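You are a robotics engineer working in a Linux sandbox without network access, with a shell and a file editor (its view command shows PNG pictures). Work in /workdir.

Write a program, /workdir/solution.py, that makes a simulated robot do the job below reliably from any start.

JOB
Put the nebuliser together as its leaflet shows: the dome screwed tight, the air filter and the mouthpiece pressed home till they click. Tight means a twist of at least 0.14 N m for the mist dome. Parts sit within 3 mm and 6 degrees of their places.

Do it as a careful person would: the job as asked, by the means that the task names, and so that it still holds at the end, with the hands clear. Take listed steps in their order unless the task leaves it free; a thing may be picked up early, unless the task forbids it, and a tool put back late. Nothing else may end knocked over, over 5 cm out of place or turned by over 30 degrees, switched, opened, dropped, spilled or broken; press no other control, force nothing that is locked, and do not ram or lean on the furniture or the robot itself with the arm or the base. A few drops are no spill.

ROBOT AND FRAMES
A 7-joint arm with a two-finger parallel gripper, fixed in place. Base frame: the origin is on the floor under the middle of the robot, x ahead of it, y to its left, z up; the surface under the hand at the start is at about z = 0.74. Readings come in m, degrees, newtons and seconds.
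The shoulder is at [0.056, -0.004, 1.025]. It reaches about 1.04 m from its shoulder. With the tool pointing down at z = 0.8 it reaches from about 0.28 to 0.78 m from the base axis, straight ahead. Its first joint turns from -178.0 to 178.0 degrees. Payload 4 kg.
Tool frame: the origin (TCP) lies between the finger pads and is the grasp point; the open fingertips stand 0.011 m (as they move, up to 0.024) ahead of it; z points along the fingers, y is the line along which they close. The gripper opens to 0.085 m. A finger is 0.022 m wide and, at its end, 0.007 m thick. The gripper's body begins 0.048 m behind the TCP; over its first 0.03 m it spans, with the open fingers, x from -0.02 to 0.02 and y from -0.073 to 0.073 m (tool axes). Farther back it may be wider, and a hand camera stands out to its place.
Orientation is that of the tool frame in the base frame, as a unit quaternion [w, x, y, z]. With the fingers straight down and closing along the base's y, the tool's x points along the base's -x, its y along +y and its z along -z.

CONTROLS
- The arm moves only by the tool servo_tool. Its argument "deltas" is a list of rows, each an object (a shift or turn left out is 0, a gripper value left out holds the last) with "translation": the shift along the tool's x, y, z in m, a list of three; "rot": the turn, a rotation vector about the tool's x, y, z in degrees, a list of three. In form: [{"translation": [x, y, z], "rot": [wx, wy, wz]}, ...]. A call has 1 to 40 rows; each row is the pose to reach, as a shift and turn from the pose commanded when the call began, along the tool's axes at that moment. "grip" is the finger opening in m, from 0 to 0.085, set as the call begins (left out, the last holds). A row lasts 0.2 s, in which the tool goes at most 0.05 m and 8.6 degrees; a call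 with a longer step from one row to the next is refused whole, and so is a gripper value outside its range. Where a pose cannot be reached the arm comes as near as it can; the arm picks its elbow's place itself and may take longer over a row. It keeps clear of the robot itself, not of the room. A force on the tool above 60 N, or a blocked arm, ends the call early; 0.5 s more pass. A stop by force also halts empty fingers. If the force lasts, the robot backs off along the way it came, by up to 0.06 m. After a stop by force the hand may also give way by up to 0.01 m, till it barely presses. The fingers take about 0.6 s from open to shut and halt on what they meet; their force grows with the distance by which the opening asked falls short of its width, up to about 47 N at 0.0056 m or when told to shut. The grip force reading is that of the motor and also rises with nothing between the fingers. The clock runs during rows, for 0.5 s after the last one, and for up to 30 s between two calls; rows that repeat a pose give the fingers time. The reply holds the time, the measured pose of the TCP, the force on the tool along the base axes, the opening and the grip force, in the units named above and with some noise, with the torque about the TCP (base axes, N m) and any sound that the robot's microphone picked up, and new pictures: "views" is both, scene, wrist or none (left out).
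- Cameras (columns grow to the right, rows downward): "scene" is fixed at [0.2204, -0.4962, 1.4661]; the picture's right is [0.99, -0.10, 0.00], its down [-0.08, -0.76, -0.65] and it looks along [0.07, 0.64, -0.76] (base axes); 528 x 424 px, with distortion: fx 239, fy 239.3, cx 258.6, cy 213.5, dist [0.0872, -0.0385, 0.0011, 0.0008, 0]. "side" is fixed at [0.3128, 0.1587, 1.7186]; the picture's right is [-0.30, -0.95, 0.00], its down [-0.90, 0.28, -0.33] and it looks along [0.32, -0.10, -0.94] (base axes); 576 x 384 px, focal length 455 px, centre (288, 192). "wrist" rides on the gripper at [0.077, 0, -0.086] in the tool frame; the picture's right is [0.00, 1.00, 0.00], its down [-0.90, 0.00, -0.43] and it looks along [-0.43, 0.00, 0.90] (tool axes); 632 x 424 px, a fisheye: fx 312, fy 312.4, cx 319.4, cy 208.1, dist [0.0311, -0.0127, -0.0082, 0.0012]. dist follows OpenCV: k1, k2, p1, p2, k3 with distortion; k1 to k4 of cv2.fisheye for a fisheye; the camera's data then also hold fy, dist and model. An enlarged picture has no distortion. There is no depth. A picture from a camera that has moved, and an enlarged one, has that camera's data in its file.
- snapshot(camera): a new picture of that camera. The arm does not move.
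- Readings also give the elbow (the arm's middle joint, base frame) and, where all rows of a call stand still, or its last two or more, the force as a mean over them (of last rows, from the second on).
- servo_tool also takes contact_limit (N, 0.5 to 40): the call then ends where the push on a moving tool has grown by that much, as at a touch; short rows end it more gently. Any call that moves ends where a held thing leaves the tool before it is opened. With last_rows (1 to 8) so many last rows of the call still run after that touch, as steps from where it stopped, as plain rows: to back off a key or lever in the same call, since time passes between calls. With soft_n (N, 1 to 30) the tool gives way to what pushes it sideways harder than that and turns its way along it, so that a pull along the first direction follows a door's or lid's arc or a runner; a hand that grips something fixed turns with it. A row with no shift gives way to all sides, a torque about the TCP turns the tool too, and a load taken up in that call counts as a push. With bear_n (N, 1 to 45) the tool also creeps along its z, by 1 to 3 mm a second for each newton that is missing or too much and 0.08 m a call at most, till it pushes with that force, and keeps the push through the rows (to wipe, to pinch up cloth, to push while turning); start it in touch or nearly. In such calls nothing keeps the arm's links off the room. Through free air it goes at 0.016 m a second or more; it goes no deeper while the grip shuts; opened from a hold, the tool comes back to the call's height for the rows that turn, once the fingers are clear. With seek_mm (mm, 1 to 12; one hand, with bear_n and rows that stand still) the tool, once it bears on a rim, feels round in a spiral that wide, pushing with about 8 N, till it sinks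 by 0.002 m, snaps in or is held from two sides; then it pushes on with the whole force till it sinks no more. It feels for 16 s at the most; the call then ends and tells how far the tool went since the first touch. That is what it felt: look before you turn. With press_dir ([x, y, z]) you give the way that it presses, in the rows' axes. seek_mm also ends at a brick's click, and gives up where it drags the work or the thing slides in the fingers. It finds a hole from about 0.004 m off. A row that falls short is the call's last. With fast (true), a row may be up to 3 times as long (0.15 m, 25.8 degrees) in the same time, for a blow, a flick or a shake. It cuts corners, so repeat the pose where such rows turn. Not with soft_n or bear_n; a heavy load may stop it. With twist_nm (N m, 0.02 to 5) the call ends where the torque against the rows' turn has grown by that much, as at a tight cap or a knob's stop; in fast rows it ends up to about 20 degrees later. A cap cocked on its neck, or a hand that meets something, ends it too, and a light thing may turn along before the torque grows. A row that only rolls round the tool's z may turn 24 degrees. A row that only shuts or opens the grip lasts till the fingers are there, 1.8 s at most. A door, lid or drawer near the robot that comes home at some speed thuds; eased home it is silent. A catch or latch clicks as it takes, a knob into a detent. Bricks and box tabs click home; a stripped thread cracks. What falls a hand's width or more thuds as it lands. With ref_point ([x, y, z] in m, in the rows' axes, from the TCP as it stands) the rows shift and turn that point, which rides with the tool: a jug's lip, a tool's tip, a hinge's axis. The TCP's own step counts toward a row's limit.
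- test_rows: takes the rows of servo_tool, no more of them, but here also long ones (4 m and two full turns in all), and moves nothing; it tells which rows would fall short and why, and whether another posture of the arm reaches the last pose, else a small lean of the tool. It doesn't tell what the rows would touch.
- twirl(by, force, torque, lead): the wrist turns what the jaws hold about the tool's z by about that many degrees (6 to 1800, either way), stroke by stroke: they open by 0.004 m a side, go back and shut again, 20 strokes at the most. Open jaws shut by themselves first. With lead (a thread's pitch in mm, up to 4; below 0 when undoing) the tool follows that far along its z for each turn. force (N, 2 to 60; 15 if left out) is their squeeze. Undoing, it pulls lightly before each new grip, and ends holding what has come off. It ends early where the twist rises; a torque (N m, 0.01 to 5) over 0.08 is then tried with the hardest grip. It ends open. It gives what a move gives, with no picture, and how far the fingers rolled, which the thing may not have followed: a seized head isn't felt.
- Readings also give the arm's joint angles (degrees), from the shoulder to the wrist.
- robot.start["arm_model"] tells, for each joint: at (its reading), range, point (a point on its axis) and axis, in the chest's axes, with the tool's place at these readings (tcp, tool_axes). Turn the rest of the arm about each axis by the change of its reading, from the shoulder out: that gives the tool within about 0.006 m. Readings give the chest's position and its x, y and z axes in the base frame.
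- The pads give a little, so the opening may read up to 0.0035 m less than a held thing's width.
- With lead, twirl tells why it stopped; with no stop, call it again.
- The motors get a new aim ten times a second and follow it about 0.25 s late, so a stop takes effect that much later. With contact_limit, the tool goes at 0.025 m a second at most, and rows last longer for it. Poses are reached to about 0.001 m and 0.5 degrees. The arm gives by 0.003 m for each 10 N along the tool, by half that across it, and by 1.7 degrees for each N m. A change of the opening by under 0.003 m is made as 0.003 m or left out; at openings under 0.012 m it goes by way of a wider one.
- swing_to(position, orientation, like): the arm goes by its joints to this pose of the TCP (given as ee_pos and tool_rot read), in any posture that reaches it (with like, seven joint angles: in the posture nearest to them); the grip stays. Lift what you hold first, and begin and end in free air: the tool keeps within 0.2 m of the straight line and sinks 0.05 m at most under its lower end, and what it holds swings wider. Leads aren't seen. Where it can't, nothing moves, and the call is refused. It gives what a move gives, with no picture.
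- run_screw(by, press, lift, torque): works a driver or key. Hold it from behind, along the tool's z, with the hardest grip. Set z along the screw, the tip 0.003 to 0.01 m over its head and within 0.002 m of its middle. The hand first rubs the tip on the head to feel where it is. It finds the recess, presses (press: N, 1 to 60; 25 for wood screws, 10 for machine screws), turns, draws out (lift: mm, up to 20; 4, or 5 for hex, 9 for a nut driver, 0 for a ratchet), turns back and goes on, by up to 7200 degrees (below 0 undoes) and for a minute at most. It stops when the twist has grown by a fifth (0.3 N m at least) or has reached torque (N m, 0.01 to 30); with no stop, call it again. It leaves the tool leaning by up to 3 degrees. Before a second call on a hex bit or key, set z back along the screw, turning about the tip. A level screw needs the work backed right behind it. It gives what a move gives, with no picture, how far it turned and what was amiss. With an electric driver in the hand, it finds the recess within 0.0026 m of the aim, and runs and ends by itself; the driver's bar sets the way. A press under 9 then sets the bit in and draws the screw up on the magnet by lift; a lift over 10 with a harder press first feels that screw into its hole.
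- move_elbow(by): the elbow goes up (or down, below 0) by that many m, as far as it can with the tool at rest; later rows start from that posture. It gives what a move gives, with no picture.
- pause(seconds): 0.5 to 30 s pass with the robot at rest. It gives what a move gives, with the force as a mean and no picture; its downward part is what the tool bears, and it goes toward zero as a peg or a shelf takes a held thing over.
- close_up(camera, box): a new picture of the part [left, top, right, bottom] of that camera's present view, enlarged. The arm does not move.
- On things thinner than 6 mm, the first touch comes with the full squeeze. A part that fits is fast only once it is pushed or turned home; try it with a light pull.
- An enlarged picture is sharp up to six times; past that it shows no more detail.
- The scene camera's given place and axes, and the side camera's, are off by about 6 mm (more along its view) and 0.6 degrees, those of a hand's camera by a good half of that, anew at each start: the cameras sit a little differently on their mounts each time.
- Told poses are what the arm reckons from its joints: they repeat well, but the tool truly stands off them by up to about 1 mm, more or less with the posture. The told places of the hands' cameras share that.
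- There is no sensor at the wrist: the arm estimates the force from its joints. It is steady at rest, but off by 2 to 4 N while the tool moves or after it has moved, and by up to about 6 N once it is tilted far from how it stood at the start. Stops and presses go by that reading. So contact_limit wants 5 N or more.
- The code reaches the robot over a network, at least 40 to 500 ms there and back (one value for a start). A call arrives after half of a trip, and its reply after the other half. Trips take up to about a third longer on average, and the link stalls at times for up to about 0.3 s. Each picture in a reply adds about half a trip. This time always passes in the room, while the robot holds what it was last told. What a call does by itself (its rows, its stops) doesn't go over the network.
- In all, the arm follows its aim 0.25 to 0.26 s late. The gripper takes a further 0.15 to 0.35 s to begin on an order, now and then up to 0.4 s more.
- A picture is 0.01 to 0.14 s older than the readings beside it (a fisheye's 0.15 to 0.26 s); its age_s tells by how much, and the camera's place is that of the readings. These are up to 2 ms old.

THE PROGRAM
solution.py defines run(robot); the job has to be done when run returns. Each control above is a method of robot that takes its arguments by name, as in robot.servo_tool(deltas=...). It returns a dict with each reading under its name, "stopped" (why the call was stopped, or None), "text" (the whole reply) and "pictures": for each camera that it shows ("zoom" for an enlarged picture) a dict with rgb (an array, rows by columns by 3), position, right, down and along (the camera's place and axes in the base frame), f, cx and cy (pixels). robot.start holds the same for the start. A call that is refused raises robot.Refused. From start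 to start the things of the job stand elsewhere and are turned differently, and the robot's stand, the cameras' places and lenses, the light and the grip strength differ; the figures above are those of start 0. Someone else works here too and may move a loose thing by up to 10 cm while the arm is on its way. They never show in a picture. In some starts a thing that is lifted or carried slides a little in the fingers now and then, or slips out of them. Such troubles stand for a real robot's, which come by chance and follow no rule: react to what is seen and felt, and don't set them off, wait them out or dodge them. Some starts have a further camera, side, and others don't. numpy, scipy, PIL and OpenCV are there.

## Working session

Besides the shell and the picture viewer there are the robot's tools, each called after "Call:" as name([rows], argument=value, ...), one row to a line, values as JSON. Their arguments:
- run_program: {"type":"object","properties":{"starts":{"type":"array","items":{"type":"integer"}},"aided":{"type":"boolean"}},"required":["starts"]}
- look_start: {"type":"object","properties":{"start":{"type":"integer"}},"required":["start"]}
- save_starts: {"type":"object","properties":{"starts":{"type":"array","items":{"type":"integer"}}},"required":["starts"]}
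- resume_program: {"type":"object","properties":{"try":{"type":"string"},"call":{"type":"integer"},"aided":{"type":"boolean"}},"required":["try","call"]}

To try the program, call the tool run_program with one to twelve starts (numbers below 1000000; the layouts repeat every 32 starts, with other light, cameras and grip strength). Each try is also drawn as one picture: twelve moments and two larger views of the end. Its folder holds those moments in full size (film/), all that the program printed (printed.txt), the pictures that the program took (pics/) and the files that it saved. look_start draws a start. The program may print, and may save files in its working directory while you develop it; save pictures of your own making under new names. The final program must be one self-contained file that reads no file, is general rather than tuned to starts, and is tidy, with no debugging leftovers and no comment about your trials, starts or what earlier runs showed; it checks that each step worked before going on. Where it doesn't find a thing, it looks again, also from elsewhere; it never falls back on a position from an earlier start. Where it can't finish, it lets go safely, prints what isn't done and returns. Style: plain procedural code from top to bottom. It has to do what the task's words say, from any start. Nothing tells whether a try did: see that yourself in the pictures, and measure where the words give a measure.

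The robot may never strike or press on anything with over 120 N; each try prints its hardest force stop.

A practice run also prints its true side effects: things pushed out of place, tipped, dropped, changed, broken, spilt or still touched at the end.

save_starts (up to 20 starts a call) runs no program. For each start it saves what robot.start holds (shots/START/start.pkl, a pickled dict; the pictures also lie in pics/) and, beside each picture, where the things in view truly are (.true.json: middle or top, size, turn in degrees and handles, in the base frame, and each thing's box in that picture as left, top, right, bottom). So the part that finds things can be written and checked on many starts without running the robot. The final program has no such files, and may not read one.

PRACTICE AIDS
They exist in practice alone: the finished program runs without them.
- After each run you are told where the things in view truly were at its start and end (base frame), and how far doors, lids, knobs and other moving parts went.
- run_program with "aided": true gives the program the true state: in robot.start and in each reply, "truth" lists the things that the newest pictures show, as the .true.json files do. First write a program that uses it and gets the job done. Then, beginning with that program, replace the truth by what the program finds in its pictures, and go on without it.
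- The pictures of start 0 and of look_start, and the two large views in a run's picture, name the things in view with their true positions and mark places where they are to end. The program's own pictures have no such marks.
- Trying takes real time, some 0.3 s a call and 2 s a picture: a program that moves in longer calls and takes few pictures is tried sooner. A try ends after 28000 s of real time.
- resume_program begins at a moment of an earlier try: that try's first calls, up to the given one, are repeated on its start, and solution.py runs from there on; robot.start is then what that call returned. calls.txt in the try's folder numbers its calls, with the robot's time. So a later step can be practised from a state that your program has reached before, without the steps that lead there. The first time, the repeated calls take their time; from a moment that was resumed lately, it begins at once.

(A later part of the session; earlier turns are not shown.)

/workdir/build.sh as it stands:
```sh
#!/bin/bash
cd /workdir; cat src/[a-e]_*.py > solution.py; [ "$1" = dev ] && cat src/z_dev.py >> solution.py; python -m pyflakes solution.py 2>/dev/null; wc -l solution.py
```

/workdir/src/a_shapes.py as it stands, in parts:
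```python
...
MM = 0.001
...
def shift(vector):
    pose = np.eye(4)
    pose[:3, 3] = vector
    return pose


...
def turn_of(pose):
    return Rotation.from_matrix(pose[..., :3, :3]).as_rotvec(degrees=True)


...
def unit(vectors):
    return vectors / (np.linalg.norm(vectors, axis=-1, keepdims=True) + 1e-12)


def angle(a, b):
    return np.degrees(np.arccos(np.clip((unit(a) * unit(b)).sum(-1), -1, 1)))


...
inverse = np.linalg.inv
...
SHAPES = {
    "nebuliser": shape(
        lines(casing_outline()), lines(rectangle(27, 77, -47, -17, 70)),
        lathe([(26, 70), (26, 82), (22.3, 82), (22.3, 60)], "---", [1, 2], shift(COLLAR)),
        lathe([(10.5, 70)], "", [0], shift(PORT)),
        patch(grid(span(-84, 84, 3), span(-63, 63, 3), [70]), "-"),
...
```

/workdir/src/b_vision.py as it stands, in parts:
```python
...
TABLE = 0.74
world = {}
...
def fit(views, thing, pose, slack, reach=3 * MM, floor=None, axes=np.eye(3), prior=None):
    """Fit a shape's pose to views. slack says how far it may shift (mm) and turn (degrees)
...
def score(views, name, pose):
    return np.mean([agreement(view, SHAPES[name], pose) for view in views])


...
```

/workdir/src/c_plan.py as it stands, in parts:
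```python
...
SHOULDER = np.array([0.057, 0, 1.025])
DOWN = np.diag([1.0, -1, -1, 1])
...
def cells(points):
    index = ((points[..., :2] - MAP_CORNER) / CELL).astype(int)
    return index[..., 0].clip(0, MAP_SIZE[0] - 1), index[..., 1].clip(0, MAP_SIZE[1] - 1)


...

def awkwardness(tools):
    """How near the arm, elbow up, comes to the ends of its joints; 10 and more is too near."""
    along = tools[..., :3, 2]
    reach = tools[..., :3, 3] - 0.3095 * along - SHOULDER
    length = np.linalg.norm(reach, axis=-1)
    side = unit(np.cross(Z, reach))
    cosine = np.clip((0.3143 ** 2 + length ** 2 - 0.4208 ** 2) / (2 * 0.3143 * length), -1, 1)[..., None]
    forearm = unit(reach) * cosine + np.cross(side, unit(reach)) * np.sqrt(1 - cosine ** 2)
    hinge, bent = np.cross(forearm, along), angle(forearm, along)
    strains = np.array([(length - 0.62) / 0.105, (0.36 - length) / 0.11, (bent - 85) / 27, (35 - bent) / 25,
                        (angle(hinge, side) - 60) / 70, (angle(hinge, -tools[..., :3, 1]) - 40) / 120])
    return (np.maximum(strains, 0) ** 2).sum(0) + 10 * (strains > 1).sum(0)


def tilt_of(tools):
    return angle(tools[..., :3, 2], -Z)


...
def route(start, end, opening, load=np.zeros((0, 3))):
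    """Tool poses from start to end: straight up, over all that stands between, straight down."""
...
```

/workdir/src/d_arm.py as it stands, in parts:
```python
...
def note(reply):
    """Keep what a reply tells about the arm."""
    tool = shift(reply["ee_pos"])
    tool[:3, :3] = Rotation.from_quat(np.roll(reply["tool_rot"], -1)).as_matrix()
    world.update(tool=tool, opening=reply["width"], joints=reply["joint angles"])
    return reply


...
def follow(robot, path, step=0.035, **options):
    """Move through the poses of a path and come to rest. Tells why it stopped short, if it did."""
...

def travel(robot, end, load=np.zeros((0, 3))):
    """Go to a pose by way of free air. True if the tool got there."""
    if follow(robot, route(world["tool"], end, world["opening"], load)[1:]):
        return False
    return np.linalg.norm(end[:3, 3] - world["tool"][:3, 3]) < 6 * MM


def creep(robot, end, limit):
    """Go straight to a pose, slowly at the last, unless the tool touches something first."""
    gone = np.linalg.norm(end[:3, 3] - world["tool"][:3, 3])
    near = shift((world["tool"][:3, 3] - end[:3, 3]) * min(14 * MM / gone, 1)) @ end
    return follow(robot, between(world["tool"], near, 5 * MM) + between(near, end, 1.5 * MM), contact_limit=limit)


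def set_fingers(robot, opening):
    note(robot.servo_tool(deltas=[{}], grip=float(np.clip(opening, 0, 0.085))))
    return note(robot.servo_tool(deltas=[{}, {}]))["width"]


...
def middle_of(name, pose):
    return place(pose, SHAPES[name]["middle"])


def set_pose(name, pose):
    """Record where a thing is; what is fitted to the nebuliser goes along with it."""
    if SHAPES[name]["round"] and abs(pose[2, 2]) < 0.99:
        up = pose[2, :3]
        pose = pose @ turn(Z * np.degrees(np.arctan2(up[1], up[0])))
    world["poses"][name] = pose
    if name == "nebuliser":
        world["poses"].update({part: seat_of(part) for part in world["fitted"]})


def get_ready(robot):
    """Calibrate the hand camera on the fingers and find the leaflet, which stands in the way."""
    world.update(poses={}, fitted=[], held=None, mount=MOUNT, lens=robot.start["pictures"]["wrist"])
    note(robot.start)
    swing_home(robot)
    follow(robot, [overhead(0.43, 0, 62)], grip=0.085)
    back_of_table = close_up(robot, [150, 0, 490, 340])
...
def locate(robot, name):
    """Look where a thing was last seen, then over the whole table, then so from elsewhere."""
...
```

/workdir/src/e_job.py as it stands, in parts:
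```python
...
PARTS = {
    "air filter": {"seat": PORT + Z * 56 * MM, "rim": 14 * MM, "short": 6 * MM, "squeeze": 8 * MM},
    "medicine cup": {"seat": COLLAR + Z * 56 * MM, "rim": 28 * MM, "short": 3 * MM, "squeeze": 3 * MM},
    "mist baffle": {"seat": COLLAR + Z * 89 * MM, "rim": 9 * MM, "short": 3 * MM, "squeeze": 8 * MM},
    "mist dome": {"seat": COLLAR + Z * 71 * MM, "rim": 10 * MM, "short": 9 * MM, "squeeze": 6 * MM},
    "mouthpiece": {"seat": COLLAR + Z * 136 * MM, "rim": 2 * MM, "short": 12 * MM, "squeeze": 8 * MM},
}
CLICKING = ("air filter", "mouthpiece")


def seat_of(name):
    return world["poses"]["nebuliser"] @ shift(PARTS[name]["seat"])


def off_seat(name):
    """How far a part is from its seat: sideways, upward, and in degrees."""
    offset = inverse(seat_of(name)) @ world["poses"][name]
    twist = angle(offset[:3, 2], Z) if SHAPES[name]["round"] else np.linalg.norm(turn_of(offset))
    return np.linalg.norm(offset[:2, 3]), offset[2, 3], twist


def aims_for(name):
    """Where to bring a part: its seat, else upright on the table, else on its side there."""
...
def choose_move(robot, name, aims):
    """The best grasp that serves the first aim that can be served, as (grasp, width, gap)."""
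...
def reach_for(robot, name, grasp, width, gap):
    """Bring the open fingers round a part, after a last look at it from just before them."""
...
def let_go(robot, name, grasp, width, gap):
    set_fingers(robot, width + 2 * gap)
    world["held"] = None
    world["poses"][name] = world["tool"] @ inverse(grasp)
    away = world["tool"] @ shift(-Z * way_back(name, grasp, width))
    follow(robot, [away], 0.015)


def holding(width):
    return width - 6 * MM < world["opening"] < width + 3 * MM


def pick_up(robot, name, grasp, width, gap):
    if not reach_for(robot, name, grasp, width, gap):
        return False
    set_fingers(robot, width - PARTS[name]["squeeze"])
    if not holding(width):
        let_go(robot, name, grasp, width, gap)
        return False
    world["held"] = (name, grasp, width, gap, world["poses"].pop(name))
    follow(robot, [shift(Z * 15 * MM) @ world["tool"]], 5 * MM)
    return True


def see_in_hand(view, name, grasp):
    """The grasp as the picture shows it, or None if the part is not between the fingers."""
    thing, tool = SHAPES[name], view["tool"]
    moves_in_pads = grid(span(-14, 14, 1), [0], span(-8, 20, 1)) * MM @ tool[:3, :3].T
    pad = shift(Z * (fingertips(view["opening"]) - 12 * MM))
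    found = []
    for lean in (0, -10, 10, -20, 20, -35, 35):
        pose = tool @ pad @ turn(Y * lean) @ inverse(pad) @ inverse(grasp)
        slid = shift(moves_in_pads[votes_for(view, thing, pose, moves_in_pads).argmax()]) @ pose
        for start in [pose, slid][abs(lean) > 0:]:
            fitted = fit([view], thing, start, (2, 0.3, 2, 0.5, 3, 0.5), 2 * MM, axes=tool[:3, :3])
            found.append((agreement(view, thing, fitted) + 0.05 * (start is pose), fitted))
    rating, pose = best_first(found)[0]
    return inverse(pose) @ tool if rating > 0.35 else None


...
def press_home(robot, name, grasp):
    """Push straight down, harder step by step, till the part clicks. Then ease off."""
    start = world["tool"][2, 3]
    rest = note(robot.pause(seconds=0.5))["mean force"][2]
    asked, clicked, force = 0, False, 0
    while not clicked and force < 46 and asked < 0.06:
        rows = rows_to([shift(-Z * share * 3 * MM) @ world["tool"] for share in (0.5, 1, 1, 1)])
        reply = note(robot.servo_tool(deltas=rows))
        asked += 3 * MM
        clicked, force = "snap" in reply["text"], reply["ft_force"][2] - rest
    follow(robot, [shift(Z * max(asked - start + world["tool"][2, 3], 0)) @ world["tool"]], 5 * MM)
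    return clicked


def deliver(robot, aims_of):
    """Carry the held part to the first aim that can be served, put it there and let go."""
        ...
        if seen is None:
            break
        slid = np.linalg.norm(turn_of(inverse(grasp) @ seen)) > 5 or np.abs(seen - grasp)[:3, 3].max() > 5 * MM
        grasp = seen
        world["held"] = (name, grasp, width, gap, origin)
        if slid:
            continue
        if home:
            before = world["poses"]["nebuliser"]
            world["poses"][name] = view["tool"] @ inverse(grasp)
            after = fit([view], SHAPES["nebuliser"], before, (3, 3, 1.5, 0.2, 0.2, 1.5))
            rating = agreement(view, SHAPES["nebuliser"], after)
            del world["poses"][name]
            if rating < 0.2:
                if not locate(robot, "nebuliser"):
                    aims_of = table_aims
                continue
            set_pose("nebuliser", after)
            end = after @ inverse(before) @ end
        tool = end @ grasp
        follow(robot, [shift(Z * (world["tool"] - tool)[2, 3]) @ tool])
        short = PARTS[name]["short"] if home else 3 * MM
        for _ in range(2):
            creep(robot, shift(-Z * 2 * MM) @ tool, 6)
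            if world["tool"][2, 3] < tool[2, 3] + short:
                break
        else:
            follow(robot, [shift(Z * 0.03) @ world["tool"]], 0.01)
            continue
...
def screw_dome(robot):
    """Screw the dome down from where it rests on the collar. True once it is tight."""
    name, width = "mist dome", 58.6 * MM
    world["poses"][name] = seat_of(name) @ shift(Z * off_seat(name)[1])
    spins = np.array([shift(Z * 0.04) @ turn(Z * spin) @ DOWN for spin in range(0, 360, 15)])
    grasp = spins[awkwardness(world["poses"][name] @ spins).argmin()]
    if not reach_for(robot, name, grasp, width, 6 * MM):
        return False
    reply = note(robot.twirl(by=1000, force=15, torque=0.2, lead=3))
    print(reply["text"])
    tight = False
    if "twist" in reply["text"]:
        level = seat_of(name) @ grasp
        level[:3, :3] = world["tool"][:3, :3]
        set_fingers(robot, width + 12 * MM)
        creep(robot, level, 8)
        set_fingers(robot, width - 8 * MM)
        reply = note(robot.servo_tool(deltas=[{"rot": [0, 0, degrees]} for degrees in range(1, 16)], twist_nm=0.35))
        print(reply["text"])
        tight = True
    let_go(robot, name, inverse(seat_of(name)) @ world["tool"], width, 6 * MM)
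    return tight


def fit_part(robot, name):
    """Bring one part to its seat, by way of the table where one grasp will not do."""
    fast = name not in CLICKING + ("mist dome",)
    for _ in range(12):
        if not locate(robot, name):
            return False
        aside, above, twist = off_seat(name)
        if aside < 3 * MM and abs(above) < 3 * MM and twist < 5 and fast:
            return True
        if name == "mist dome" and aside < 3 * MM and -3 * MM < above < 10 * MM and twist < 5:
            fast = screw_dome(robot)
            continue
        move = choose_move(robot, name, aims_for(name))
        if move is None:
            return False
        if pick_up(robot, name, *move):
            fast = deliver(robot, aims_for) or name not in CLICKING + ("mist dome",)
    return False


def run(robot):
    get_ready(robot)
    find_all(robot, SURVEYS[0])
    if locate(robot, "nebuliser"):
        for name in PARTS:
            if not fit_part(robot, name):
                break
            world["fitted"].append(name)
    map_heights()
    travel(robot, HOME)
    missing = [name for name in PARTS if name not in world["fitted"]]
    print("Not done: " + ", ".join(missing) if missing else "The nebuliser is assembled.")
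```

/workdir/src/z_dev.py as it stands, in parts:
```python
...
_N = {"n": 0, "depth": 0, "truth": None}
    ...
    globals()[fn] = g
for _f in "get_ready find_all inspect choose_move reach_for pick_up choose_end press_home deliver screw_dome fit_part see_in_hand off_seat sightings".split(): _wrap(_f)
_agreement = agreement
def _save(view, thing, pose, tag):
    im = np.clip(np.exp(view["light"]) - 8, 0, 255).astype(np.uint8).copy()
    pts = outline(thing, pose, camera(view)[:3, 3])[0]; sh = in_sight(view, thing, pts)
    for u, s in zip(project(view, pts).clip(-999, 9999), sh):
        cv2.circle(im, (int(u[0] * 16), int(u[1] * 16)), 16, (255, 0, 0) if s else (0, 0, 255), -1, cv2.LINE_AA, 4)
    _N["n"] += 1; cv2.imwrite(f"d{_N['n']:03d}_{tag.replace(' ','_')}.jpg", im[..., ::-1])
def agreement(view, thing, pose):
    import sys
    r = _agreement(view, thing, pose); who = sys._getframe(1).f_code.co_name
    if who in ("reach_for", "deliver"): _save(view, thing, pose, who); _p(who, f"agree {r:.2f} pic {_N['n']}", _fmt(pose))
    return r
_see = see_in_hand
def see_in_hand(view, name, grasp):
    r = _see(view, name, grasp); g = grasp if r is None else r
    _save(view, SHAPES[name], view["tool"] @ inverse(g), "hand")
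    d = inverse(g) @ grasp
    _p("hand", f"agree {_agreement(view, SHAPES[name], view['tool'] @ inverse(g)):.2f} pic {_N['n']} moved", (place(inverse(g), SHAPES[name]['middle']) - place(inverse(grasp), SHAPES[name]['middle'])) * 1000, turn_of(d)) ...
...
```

View /workdir/tmp/m.png

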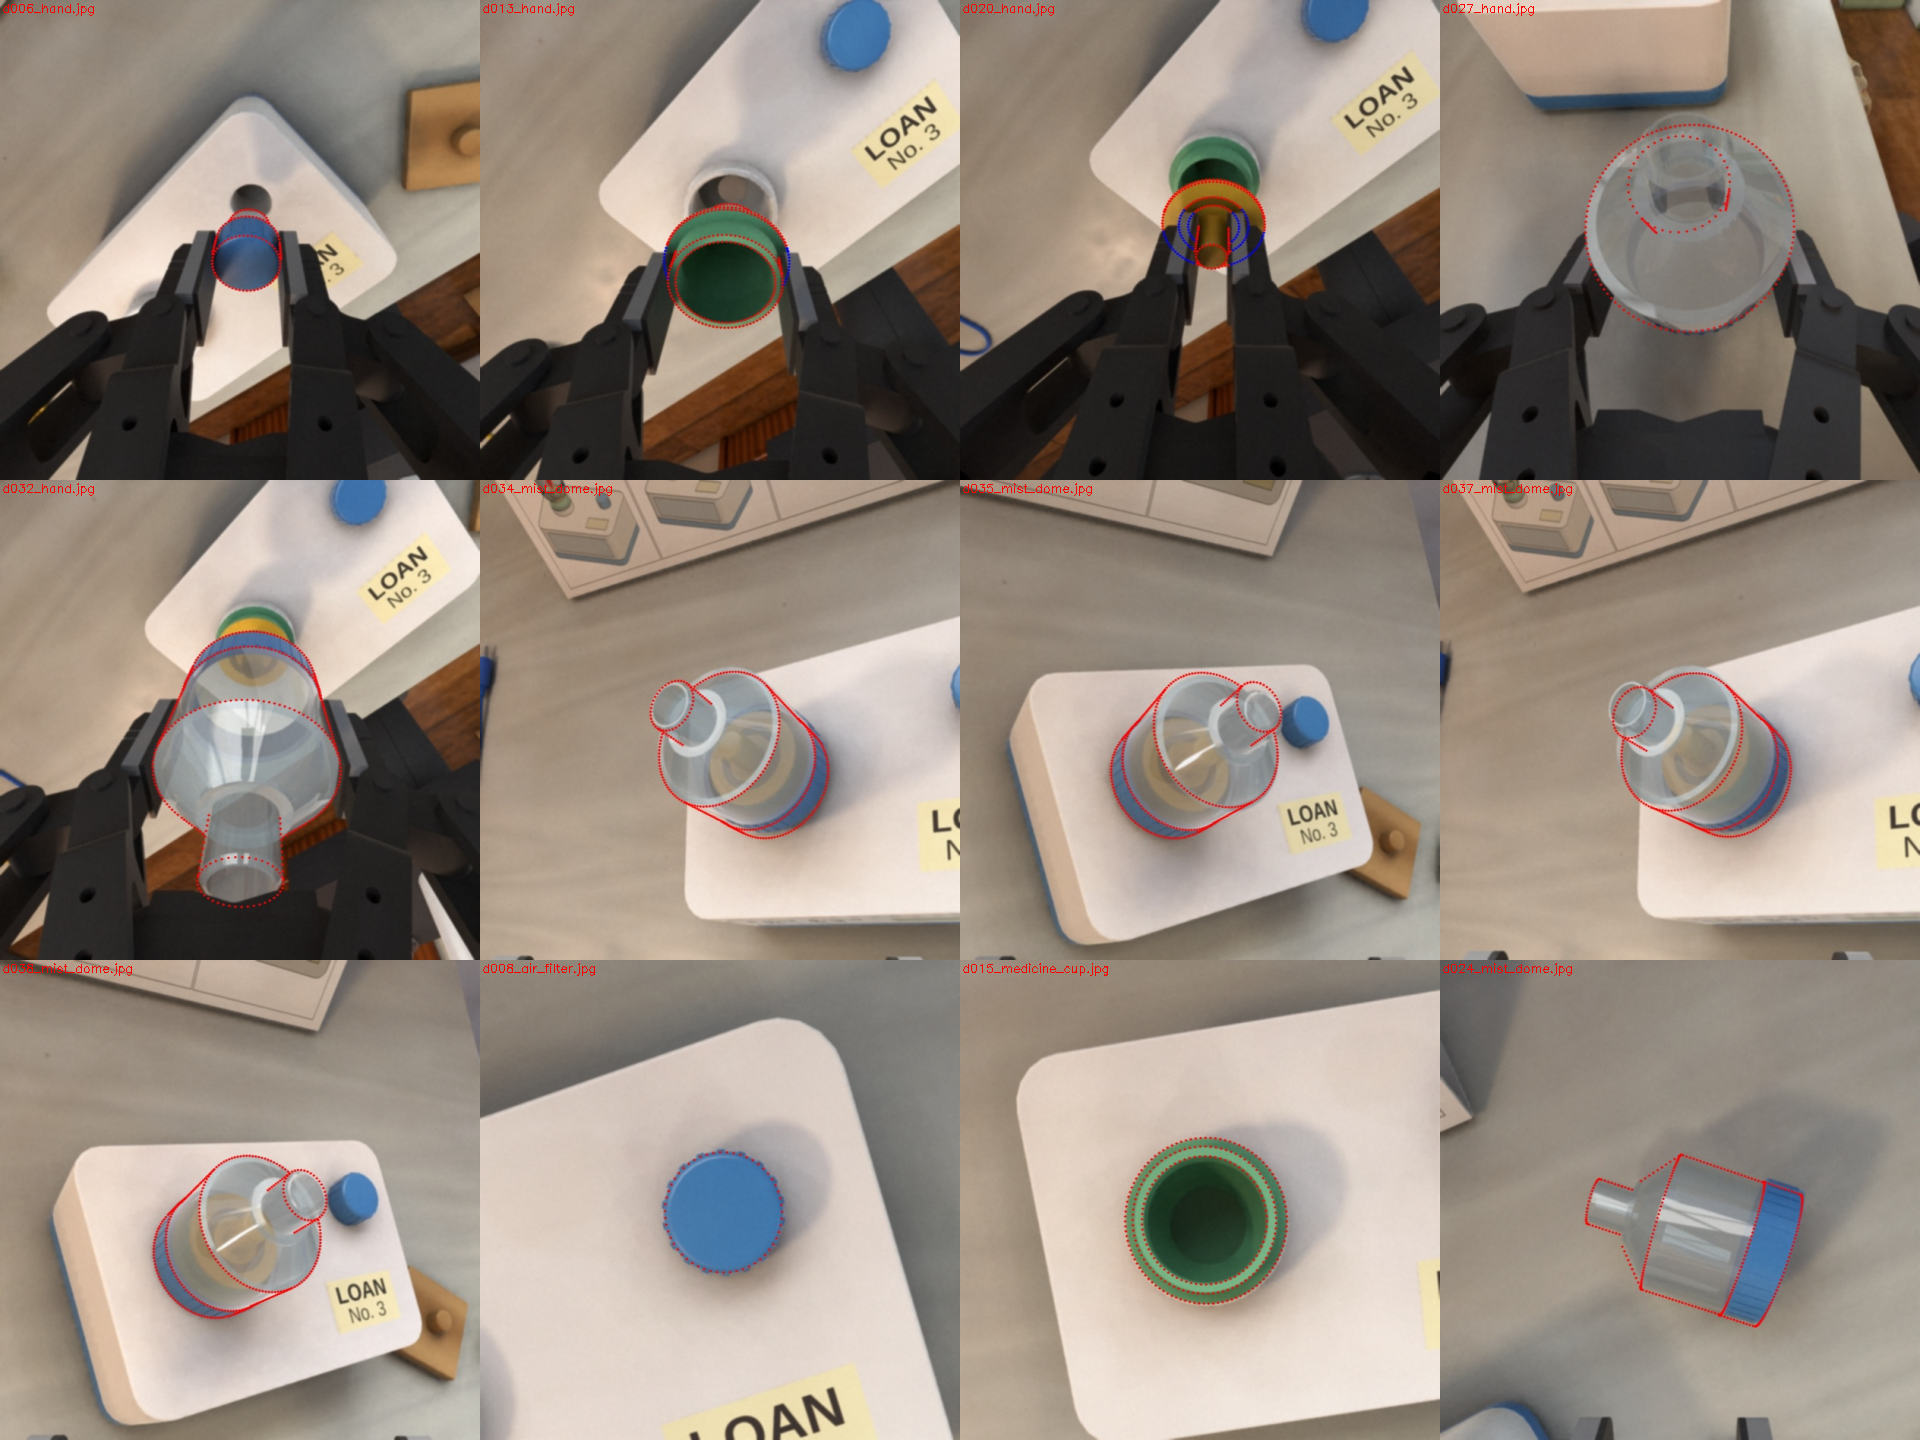

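```bash
cd /workdir; python - <<'E'
s=open('src/c_plan.py').read()
old=s[s.index("def awkwardness"):s.index("def tilt_of")]
new='''def arm_at(tools):
    """Wrist and elbow for tool poses, with the elbow as high as it goes."""
    wrist = tools[..., :3, 3] - 0.3095 * tools[..., :3, 2]
    reach = wrist - SHOULDER
    length = np.linalg.norm(reach, axis=-1, keepdims=True)
    cosine = np.clip((0.3143 ** 2 + length ** 2 - 0.4208 ** 2) / (2 * 0.3143 * length), -1, 1)
    under = np.cross(unit(np.cross(Z, reach)), unit(reach))
    return wrist, wrist - 0.3143 * (unit(reach) * cosine + under * np.sqrt(1 - cosine ** 2))


def awkwardness(tools):
    """How near the arm comes to the ends of its joints; 10 and more is too near, or too low."""
    wrist, elbow = arm_at(tools)
    length, side = np.linalg.norm(wrist - SHOULDER, axis=-1), unit(np.cross(Z, wrist - SHOULDER))
    hinge, bent = np.cross(wrist - elbow, tools[..., :3, 2]), angle(wrist - elbow, tools[..., :3, 2])
    strains = np.array([(length - 0.62) / 0.105, (0.36 - length) / 0.11, (bent - 85) / 27, (35 - bent) / 25,
                        (angle(hinge, side) - 60) / 70, (angle(hinge, -tools[..., :3, 1]) - 40) / 120])
    forearm = np.array([wrist + share * (elbow - wrist) + aside * side
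                        for share in (0.2, 0.35, 0.5) for aside in (-0.04, 0, 0.04)])
    low = (forearm[..., 2] < world["heights"][26][cells(forearm)] + 0.06).any(0)
    return (np.maximum(strains, 0) ** 2).sum(0) + 10 * (strains > 1).sum(0) + 10 * low


'''
s=s.replace(old,new)
open('src/c_plan.py','w').write(s)

s=open('src/d_arm.py').read()
s=s.replace('joints=reply["joint angles"])','elbow=reply["elbow"])')
old=s[s.index("def travel"):s.index("def creep")]
new='''def travel(robot, end, load=np.zeros((0, 3))):
    """Go to a pose by way of free air, keeping the elbow up. True if the tool got there."""
    path = route(world["tool"], end, world["opening"], load)
    for leg in np.array_split(path[1:-1], len(path) // 16 + 1):
        if follow(robot, leg):
            return False
        sag = arm_at(world["tool"])[1][2] - world["elbow"][2]
        if sag > 0.06:
            note(robot.move_elbow(by=min(sag - 0.01, 0.3)))
    return not follow(robot, [end]) and np.linalg.norm(end[:3, 3] - world["tool"][:3, 3]) < 6 * MM


'''
s=s.replace(old,new)
s=s.replace('''    set_pose(name, pose)
    return True


def find_all''','''    set_pose(name, pose)
    if name != "nebuliser" and spot[2] > TABLE + 0.06:
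        refit_nebuliser(views)
    return True


def refit_nebuliser(views):
    """Correct the nebuliser's pose from views that show it. False if they do not."""
    pose = fit(views, SHAPES["nebuliser"], world["poses"]["nebuliser"], (3, 3, 1.5, 0.2, 0.2, 3), 5 * MM)
    seen = score(views, "nebuliser", pose) > 0.3
    if seen:
        set_pose("nebuliser", pose)
    return seen


def find_all''')
open('src/d_arm.py','w').write(s)

s=open('src/e_job.py').read()
s=s.replace('''    return np.linalg.norm(offset[:2, 3]), offset[2, 3], twist''','''    moved = middle_of(name, offset) - SHAPES[name]["middle"] * (1 - SHAPES[name]["round"] * 0)
    return np.linalg.norm(moved[:2]), moved[2], twist'''.replace(' * (1 - SHAPES[name]["round"] * 0)',''))
old=s[s.index("            before = world[\"poses\"][\"nebuliser\"]"):s.index("        tool = end @ grasp\n")]
new='''            before = world["poses"]["nebuliser"]
            world["poses"][name] = view["tool"] @ inverse(grasp)
            unmoved = refit_nebuliser([view])
            del world["poses"][name]
            if not unmoved:
                aims_of = aims_of if locate(robot, "nebuliser") else table_aims
                continue
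            end = world["poses"]["nebuliser"] @ inverse(before) @ end
'''
s=s.replace(old,new)
old=s[s.index("    world[\"held\"] = (name, grasp, width, gap, world"):s.index("def see_in_hand")]
new='''    start = world["tool"]
    if follow(robot, [shift(Z * 16 * MM) @ start], 2 * MM, contact_limit=8) and holding(width):
        follow(robot, [start], 2 * MM)
        let_go(robot, name, grasp, width, gap)
        return "fast"
    world["held"] = (name, grasp, width, gap, world["poses"].pop(name))
    return "held"


'''
s=s.replace(old,new)
s=s.replace('''    if not reach_for(robot, name, grasp, width, gap):
        return False
    set_fingers(robot, width - PARTS[name]["squeeze"])
    if not holding(width):
        let_go(robot, name, grasp, width, gap)
        return False''','''    """Gives "held", "missed", or "fast" for a part that does not come with a light pull."""
    if not reach_for(robot, name, grasp, width, gap):
        return "missed"
    set_fingers(robot, width - PARTS[name]["squeeze"])
    if not holding(width):
        let_go(robot, name, grasp, width, gap)
        return "missed"''')
old=s[s.index("    reply = note(robot.twirl"):s.index("def run(")]
new='''    reply = note(robot.twirl(by=1000, force=15, torque=0.2, lead=3))
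    tight = False
    if "twist" in reply["text"]:
        set_fingers(robot, width - 8 * MM)
        twists = []
        for _ in range(14):
            twists.append(note(robot.servo_tool(deltas=[{"rot": [0, 0, 1]}] * 3))["moment"][2])
            print("twist", twists[-1], turn_of(world["tool"] @ DOWN)[2])
        tight = True
    let_go(robot, name, inverse(seat_of(name)) @ world["tool"], width, 6 * MM)
    return tight


def fit_part(robot, name):
    """Bring one part to its seat, by way of the table where one grasp will not do."""
    fast = False
    for _ in range(12):
        if not locate(robot, name):
            return False
        aside, above, twist = off_seat(name)
        if aside < 3 * MM and abs(above) < 3 * MM and twist < 6 and (fast or name in LOOSE):
            return True
        if name == "mist dome" and aside < 5 * MM and above < 10 * MM and twist < 6:
            fast = screw_dome(robot)
            continue
        move = choose_move(robot, name, aims_for(name))
        if move is None:
            return False
        outcome = pick_up(robot, name, *move)
        fast = deliver(robot, aims_for) if outcome == "held" else outcome == "fast"
    return False


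'''
s=s.replace(old,new).replace('CLICKING = ("air filter", "mouthpiece")','CLICKING = ("air filter", "mouthpiece")\nLOOSE = ("medicine cup", "mist baffle")')
open('src/e_job.py','w').write(s)

s=open('src/z_dev.py').read()
s=s.replace('''    _N["n"] += 1; cv2''','''    _pk.dump(dict(rgb=cv2.imencode(".png", np.round(np.exp(view.get("raw", view["light"])) - 8).clip(0, 255).astype(np.uint8))[1], world={k: world[k] for k in ("mount", "grey", "poses")}, pose=pose, prior=_N.get("prior"), **{k: view[k] for k in ("tool", "opening", "f", "centre")}), open(f"v{_N['n']+1:03d}.pkl", "wb"))
    _N["n"] += 1; cv2''')
s=s.replace('''    r = _see(view, name, grasp); g =''','''    _N["prior"] = grasp; r = _see(view, name, grasp); g =''')
s=s.replace('''_agreement = agreement''','''_agreement = agreement
_mv = make_view
def make_view(picture, *a): return dict(_mv(picture, *a), raw=np.log(picture["rgb"].astype(np.float32) + 8))''').replace("off_seat sightings","off_seat refit_nebuliser").replace('if who in ("reach_for", "deliver")','if who in ("reach_for",)')
open('src/z_dev.py','w').write(s)
E
./build.sh dev
```

```text
1422 solution.py
```

Call:
run_program(starts=[2])

```text
start 2: the program ran to its end; ended at 604 s after 283 calls; force stops 0; side effects: none; picture: runs/022_start2/film.png
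truly, at the start (base frame, m): nebuliser middle [0.535, -0.097, 0.781], turned -87.0 degrees; medicine cup middle [0.651, 0.1, 0.76], turned -170.0 degrees; mist baffle middle [0.508, 0.222, 0.754], turned 4.0 degrees; air filter middle [0.658, 0.011, 0.754], turned -152.0 degrees; mist dome middle [0.639, -0.296, 0.769], turned 48.0 degrees; mouthpiece middle [0.464, -0.361, 0.752], turned -157.0 degrees; nebuliser leaflet middle [0.832, -0.025, 0.873], turned -93.0 degrees
truly, at the end (base frame, m): nebuliser middle [0.535, -0.097, 0.781], turned -87.0 degrees; medicine cup middle [0.538, -0.057, 0.816], turned 148.0 degrees; mist baffle middle [0.538, -0.057, 0.843], turned -37.0 degrees; air filter middle [0.564, -0.153, 0.81], turned 166.0 degrees; mist dome middle [0.538, -0.056, 0.858], turned 63.0 degrees; mouthpiece middle [0.464, -0.361, 0.752], turned -157.0 degrees; drying peg middle [0.485, -0.271, 0.752], turned -124.0 degrees
740. ] z[0.0, -0.0, 1.0] x[1.0, -0.0, -0.0]>
      ! 203 servo_tool [0.4813, 0.1062, 0.7894] F [1.4, 0.5, 0.8] w 0.0751 q [16, 38, 3, 108, -3, 35, -11] None []
      ! 204 servo_tool [0.4812, 0.1064, 0.7793] F [1.0, -1.0, 0.9] w 0.0751 q [16, 39, 3, 109, -4, 32, -11] None []
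    < reach_for True 0s
    ! 207 servo_tool [0.4812, 0.1068, 0.7963] F [1.6, -0.6, -0.6] w 0.0576 q [16, 37, 3, 108, -3, 35, -11] None []
  < pick_up held 0s
  > deliver
    > choose_end mist dome
    < choose_end (<[537.6 -55.2 810.9] z[-0.0, -0.01, 1.0] x[0.74, -0.67, -0.0]>,0.0040,True) 0s
    > see_in_hand mist dome
    < see_in_hand <[-1.3 -0.  38.6] z[0.01, -0.0, -1.0] x[1.0, 0.0, 0.01]> 1s
    hand agree 0.77 pic 29 moved [ 1.3  0.  -0.6] [ 0.2 -0.5  0. ]
    > refit_nebuliser
    < refit_nebuliser True 0s
    ! 213 servo_tool [0.5373, -0.0542, 0.8563] F [0.9, -0.5, -0.2] w 0.0576 q [3, 35, 15, 96, -11, 50, -26] None []
    ! 214 servo_tool [0.5373, -0.0542, 0.8563] F [0.9, -0.6, 0.9] w 0.0576 q [3, 35, 15, 96, -11, 50, -26] stopped in row 3: the force on the tool changed by as much as was aske []
  < deliver False 1s
  > inspect mist dome
    search 0.06
  < inspect False 2s
  seen mist dome 0.36 pic 31 <[538.5 -56.  817.7] z[-0.0, -0.01, 1.0] x[0.74, -0.67, -0.0]> mid [538.4 -56.2 858.6]
  > find_all
    > inspect mist dome
      ! 243 move_elbow [0.3669, -0.2878, 0.8746] F [1.5, 1.2, 1.3] w 0.0665 q [78, -38, 147, 124, -50, 35, 90] None []
      search 0.02
    < inspect False 2s
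    seen mist dome 0.00 pic 33 <[ 482.  -271.6  740. ] z[0.0, -0.0, 1.0] x[1.0, -0.0, -0.0]> mid [ 482.  -271.6  781. ]
  < find_all None 35s
  > find_all
    ! 255 servo_tool [0.4416, 0.2982, 1.0793] F [1.5, -1.2, -0.4] w 0.0665 q [175, -40, 92, 81, 50, 93, -77] None ['out of reach, approached as far as the arm can: row 1 (row 1: joint 1 at its end (1 is at the shoulder); short by 0.012 m and 0.0 degrees)']
    > inspect mist dome
      ! 271 move_elbow [0.4285, 0.0004, 1.0185] F [1.1, 0.9, -0.1] w 0.0665 q [72, -17, 72, 121, 4, 43, -2] None []
      ! 273 move_elbow [0.4353, -0.1188, 0.9436] F [1.2, 0.7, 1.1] w 0.0665 q [91, -26, 135, 126, -43, 41, 76] None []
      search 0.31
    < inspect False 2s
    seen mist dome 0.18 pic 35 <[537.1 -58.6 810. ] z[0.0, -0.0, 1.0] x[1.0, -0.0, -0.0]> mid [537.1 -58.6 851. ]
  < find_all None 46s
< fit_part False 94s
! 282 move_elbow [0.4303, -0.0005, 1.0799] F [1.3, -0.4, 0.8] w 0.0665 q [75, -17, 58, 111, 23, 60, -24] None []
Not done: mist dome, mouthpiece
```

```bash
cd /workdir; ls; cat build.sh; wc -l src/*
```

```text
build.sh
devlib.py
exp
mk.sh
pics
runs
shots
solution.py
src
start0
tmp
#!/bin/bash
cd /workdir; cat src/[a-e]_*.py > solution.py; [ "$1" = dev ] && cat src/z_dev.py >> solution.py; python -m pyflakes solution.py 2>/dev/null; wc -l solution.py
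  216 src/a_shapes.py
  365 src/b_vision.py
  273 src/c_plan.py
  240 src/d_arm.py
  260 src/e_job.py
   68 src/z_dev.py
 1422 total
```

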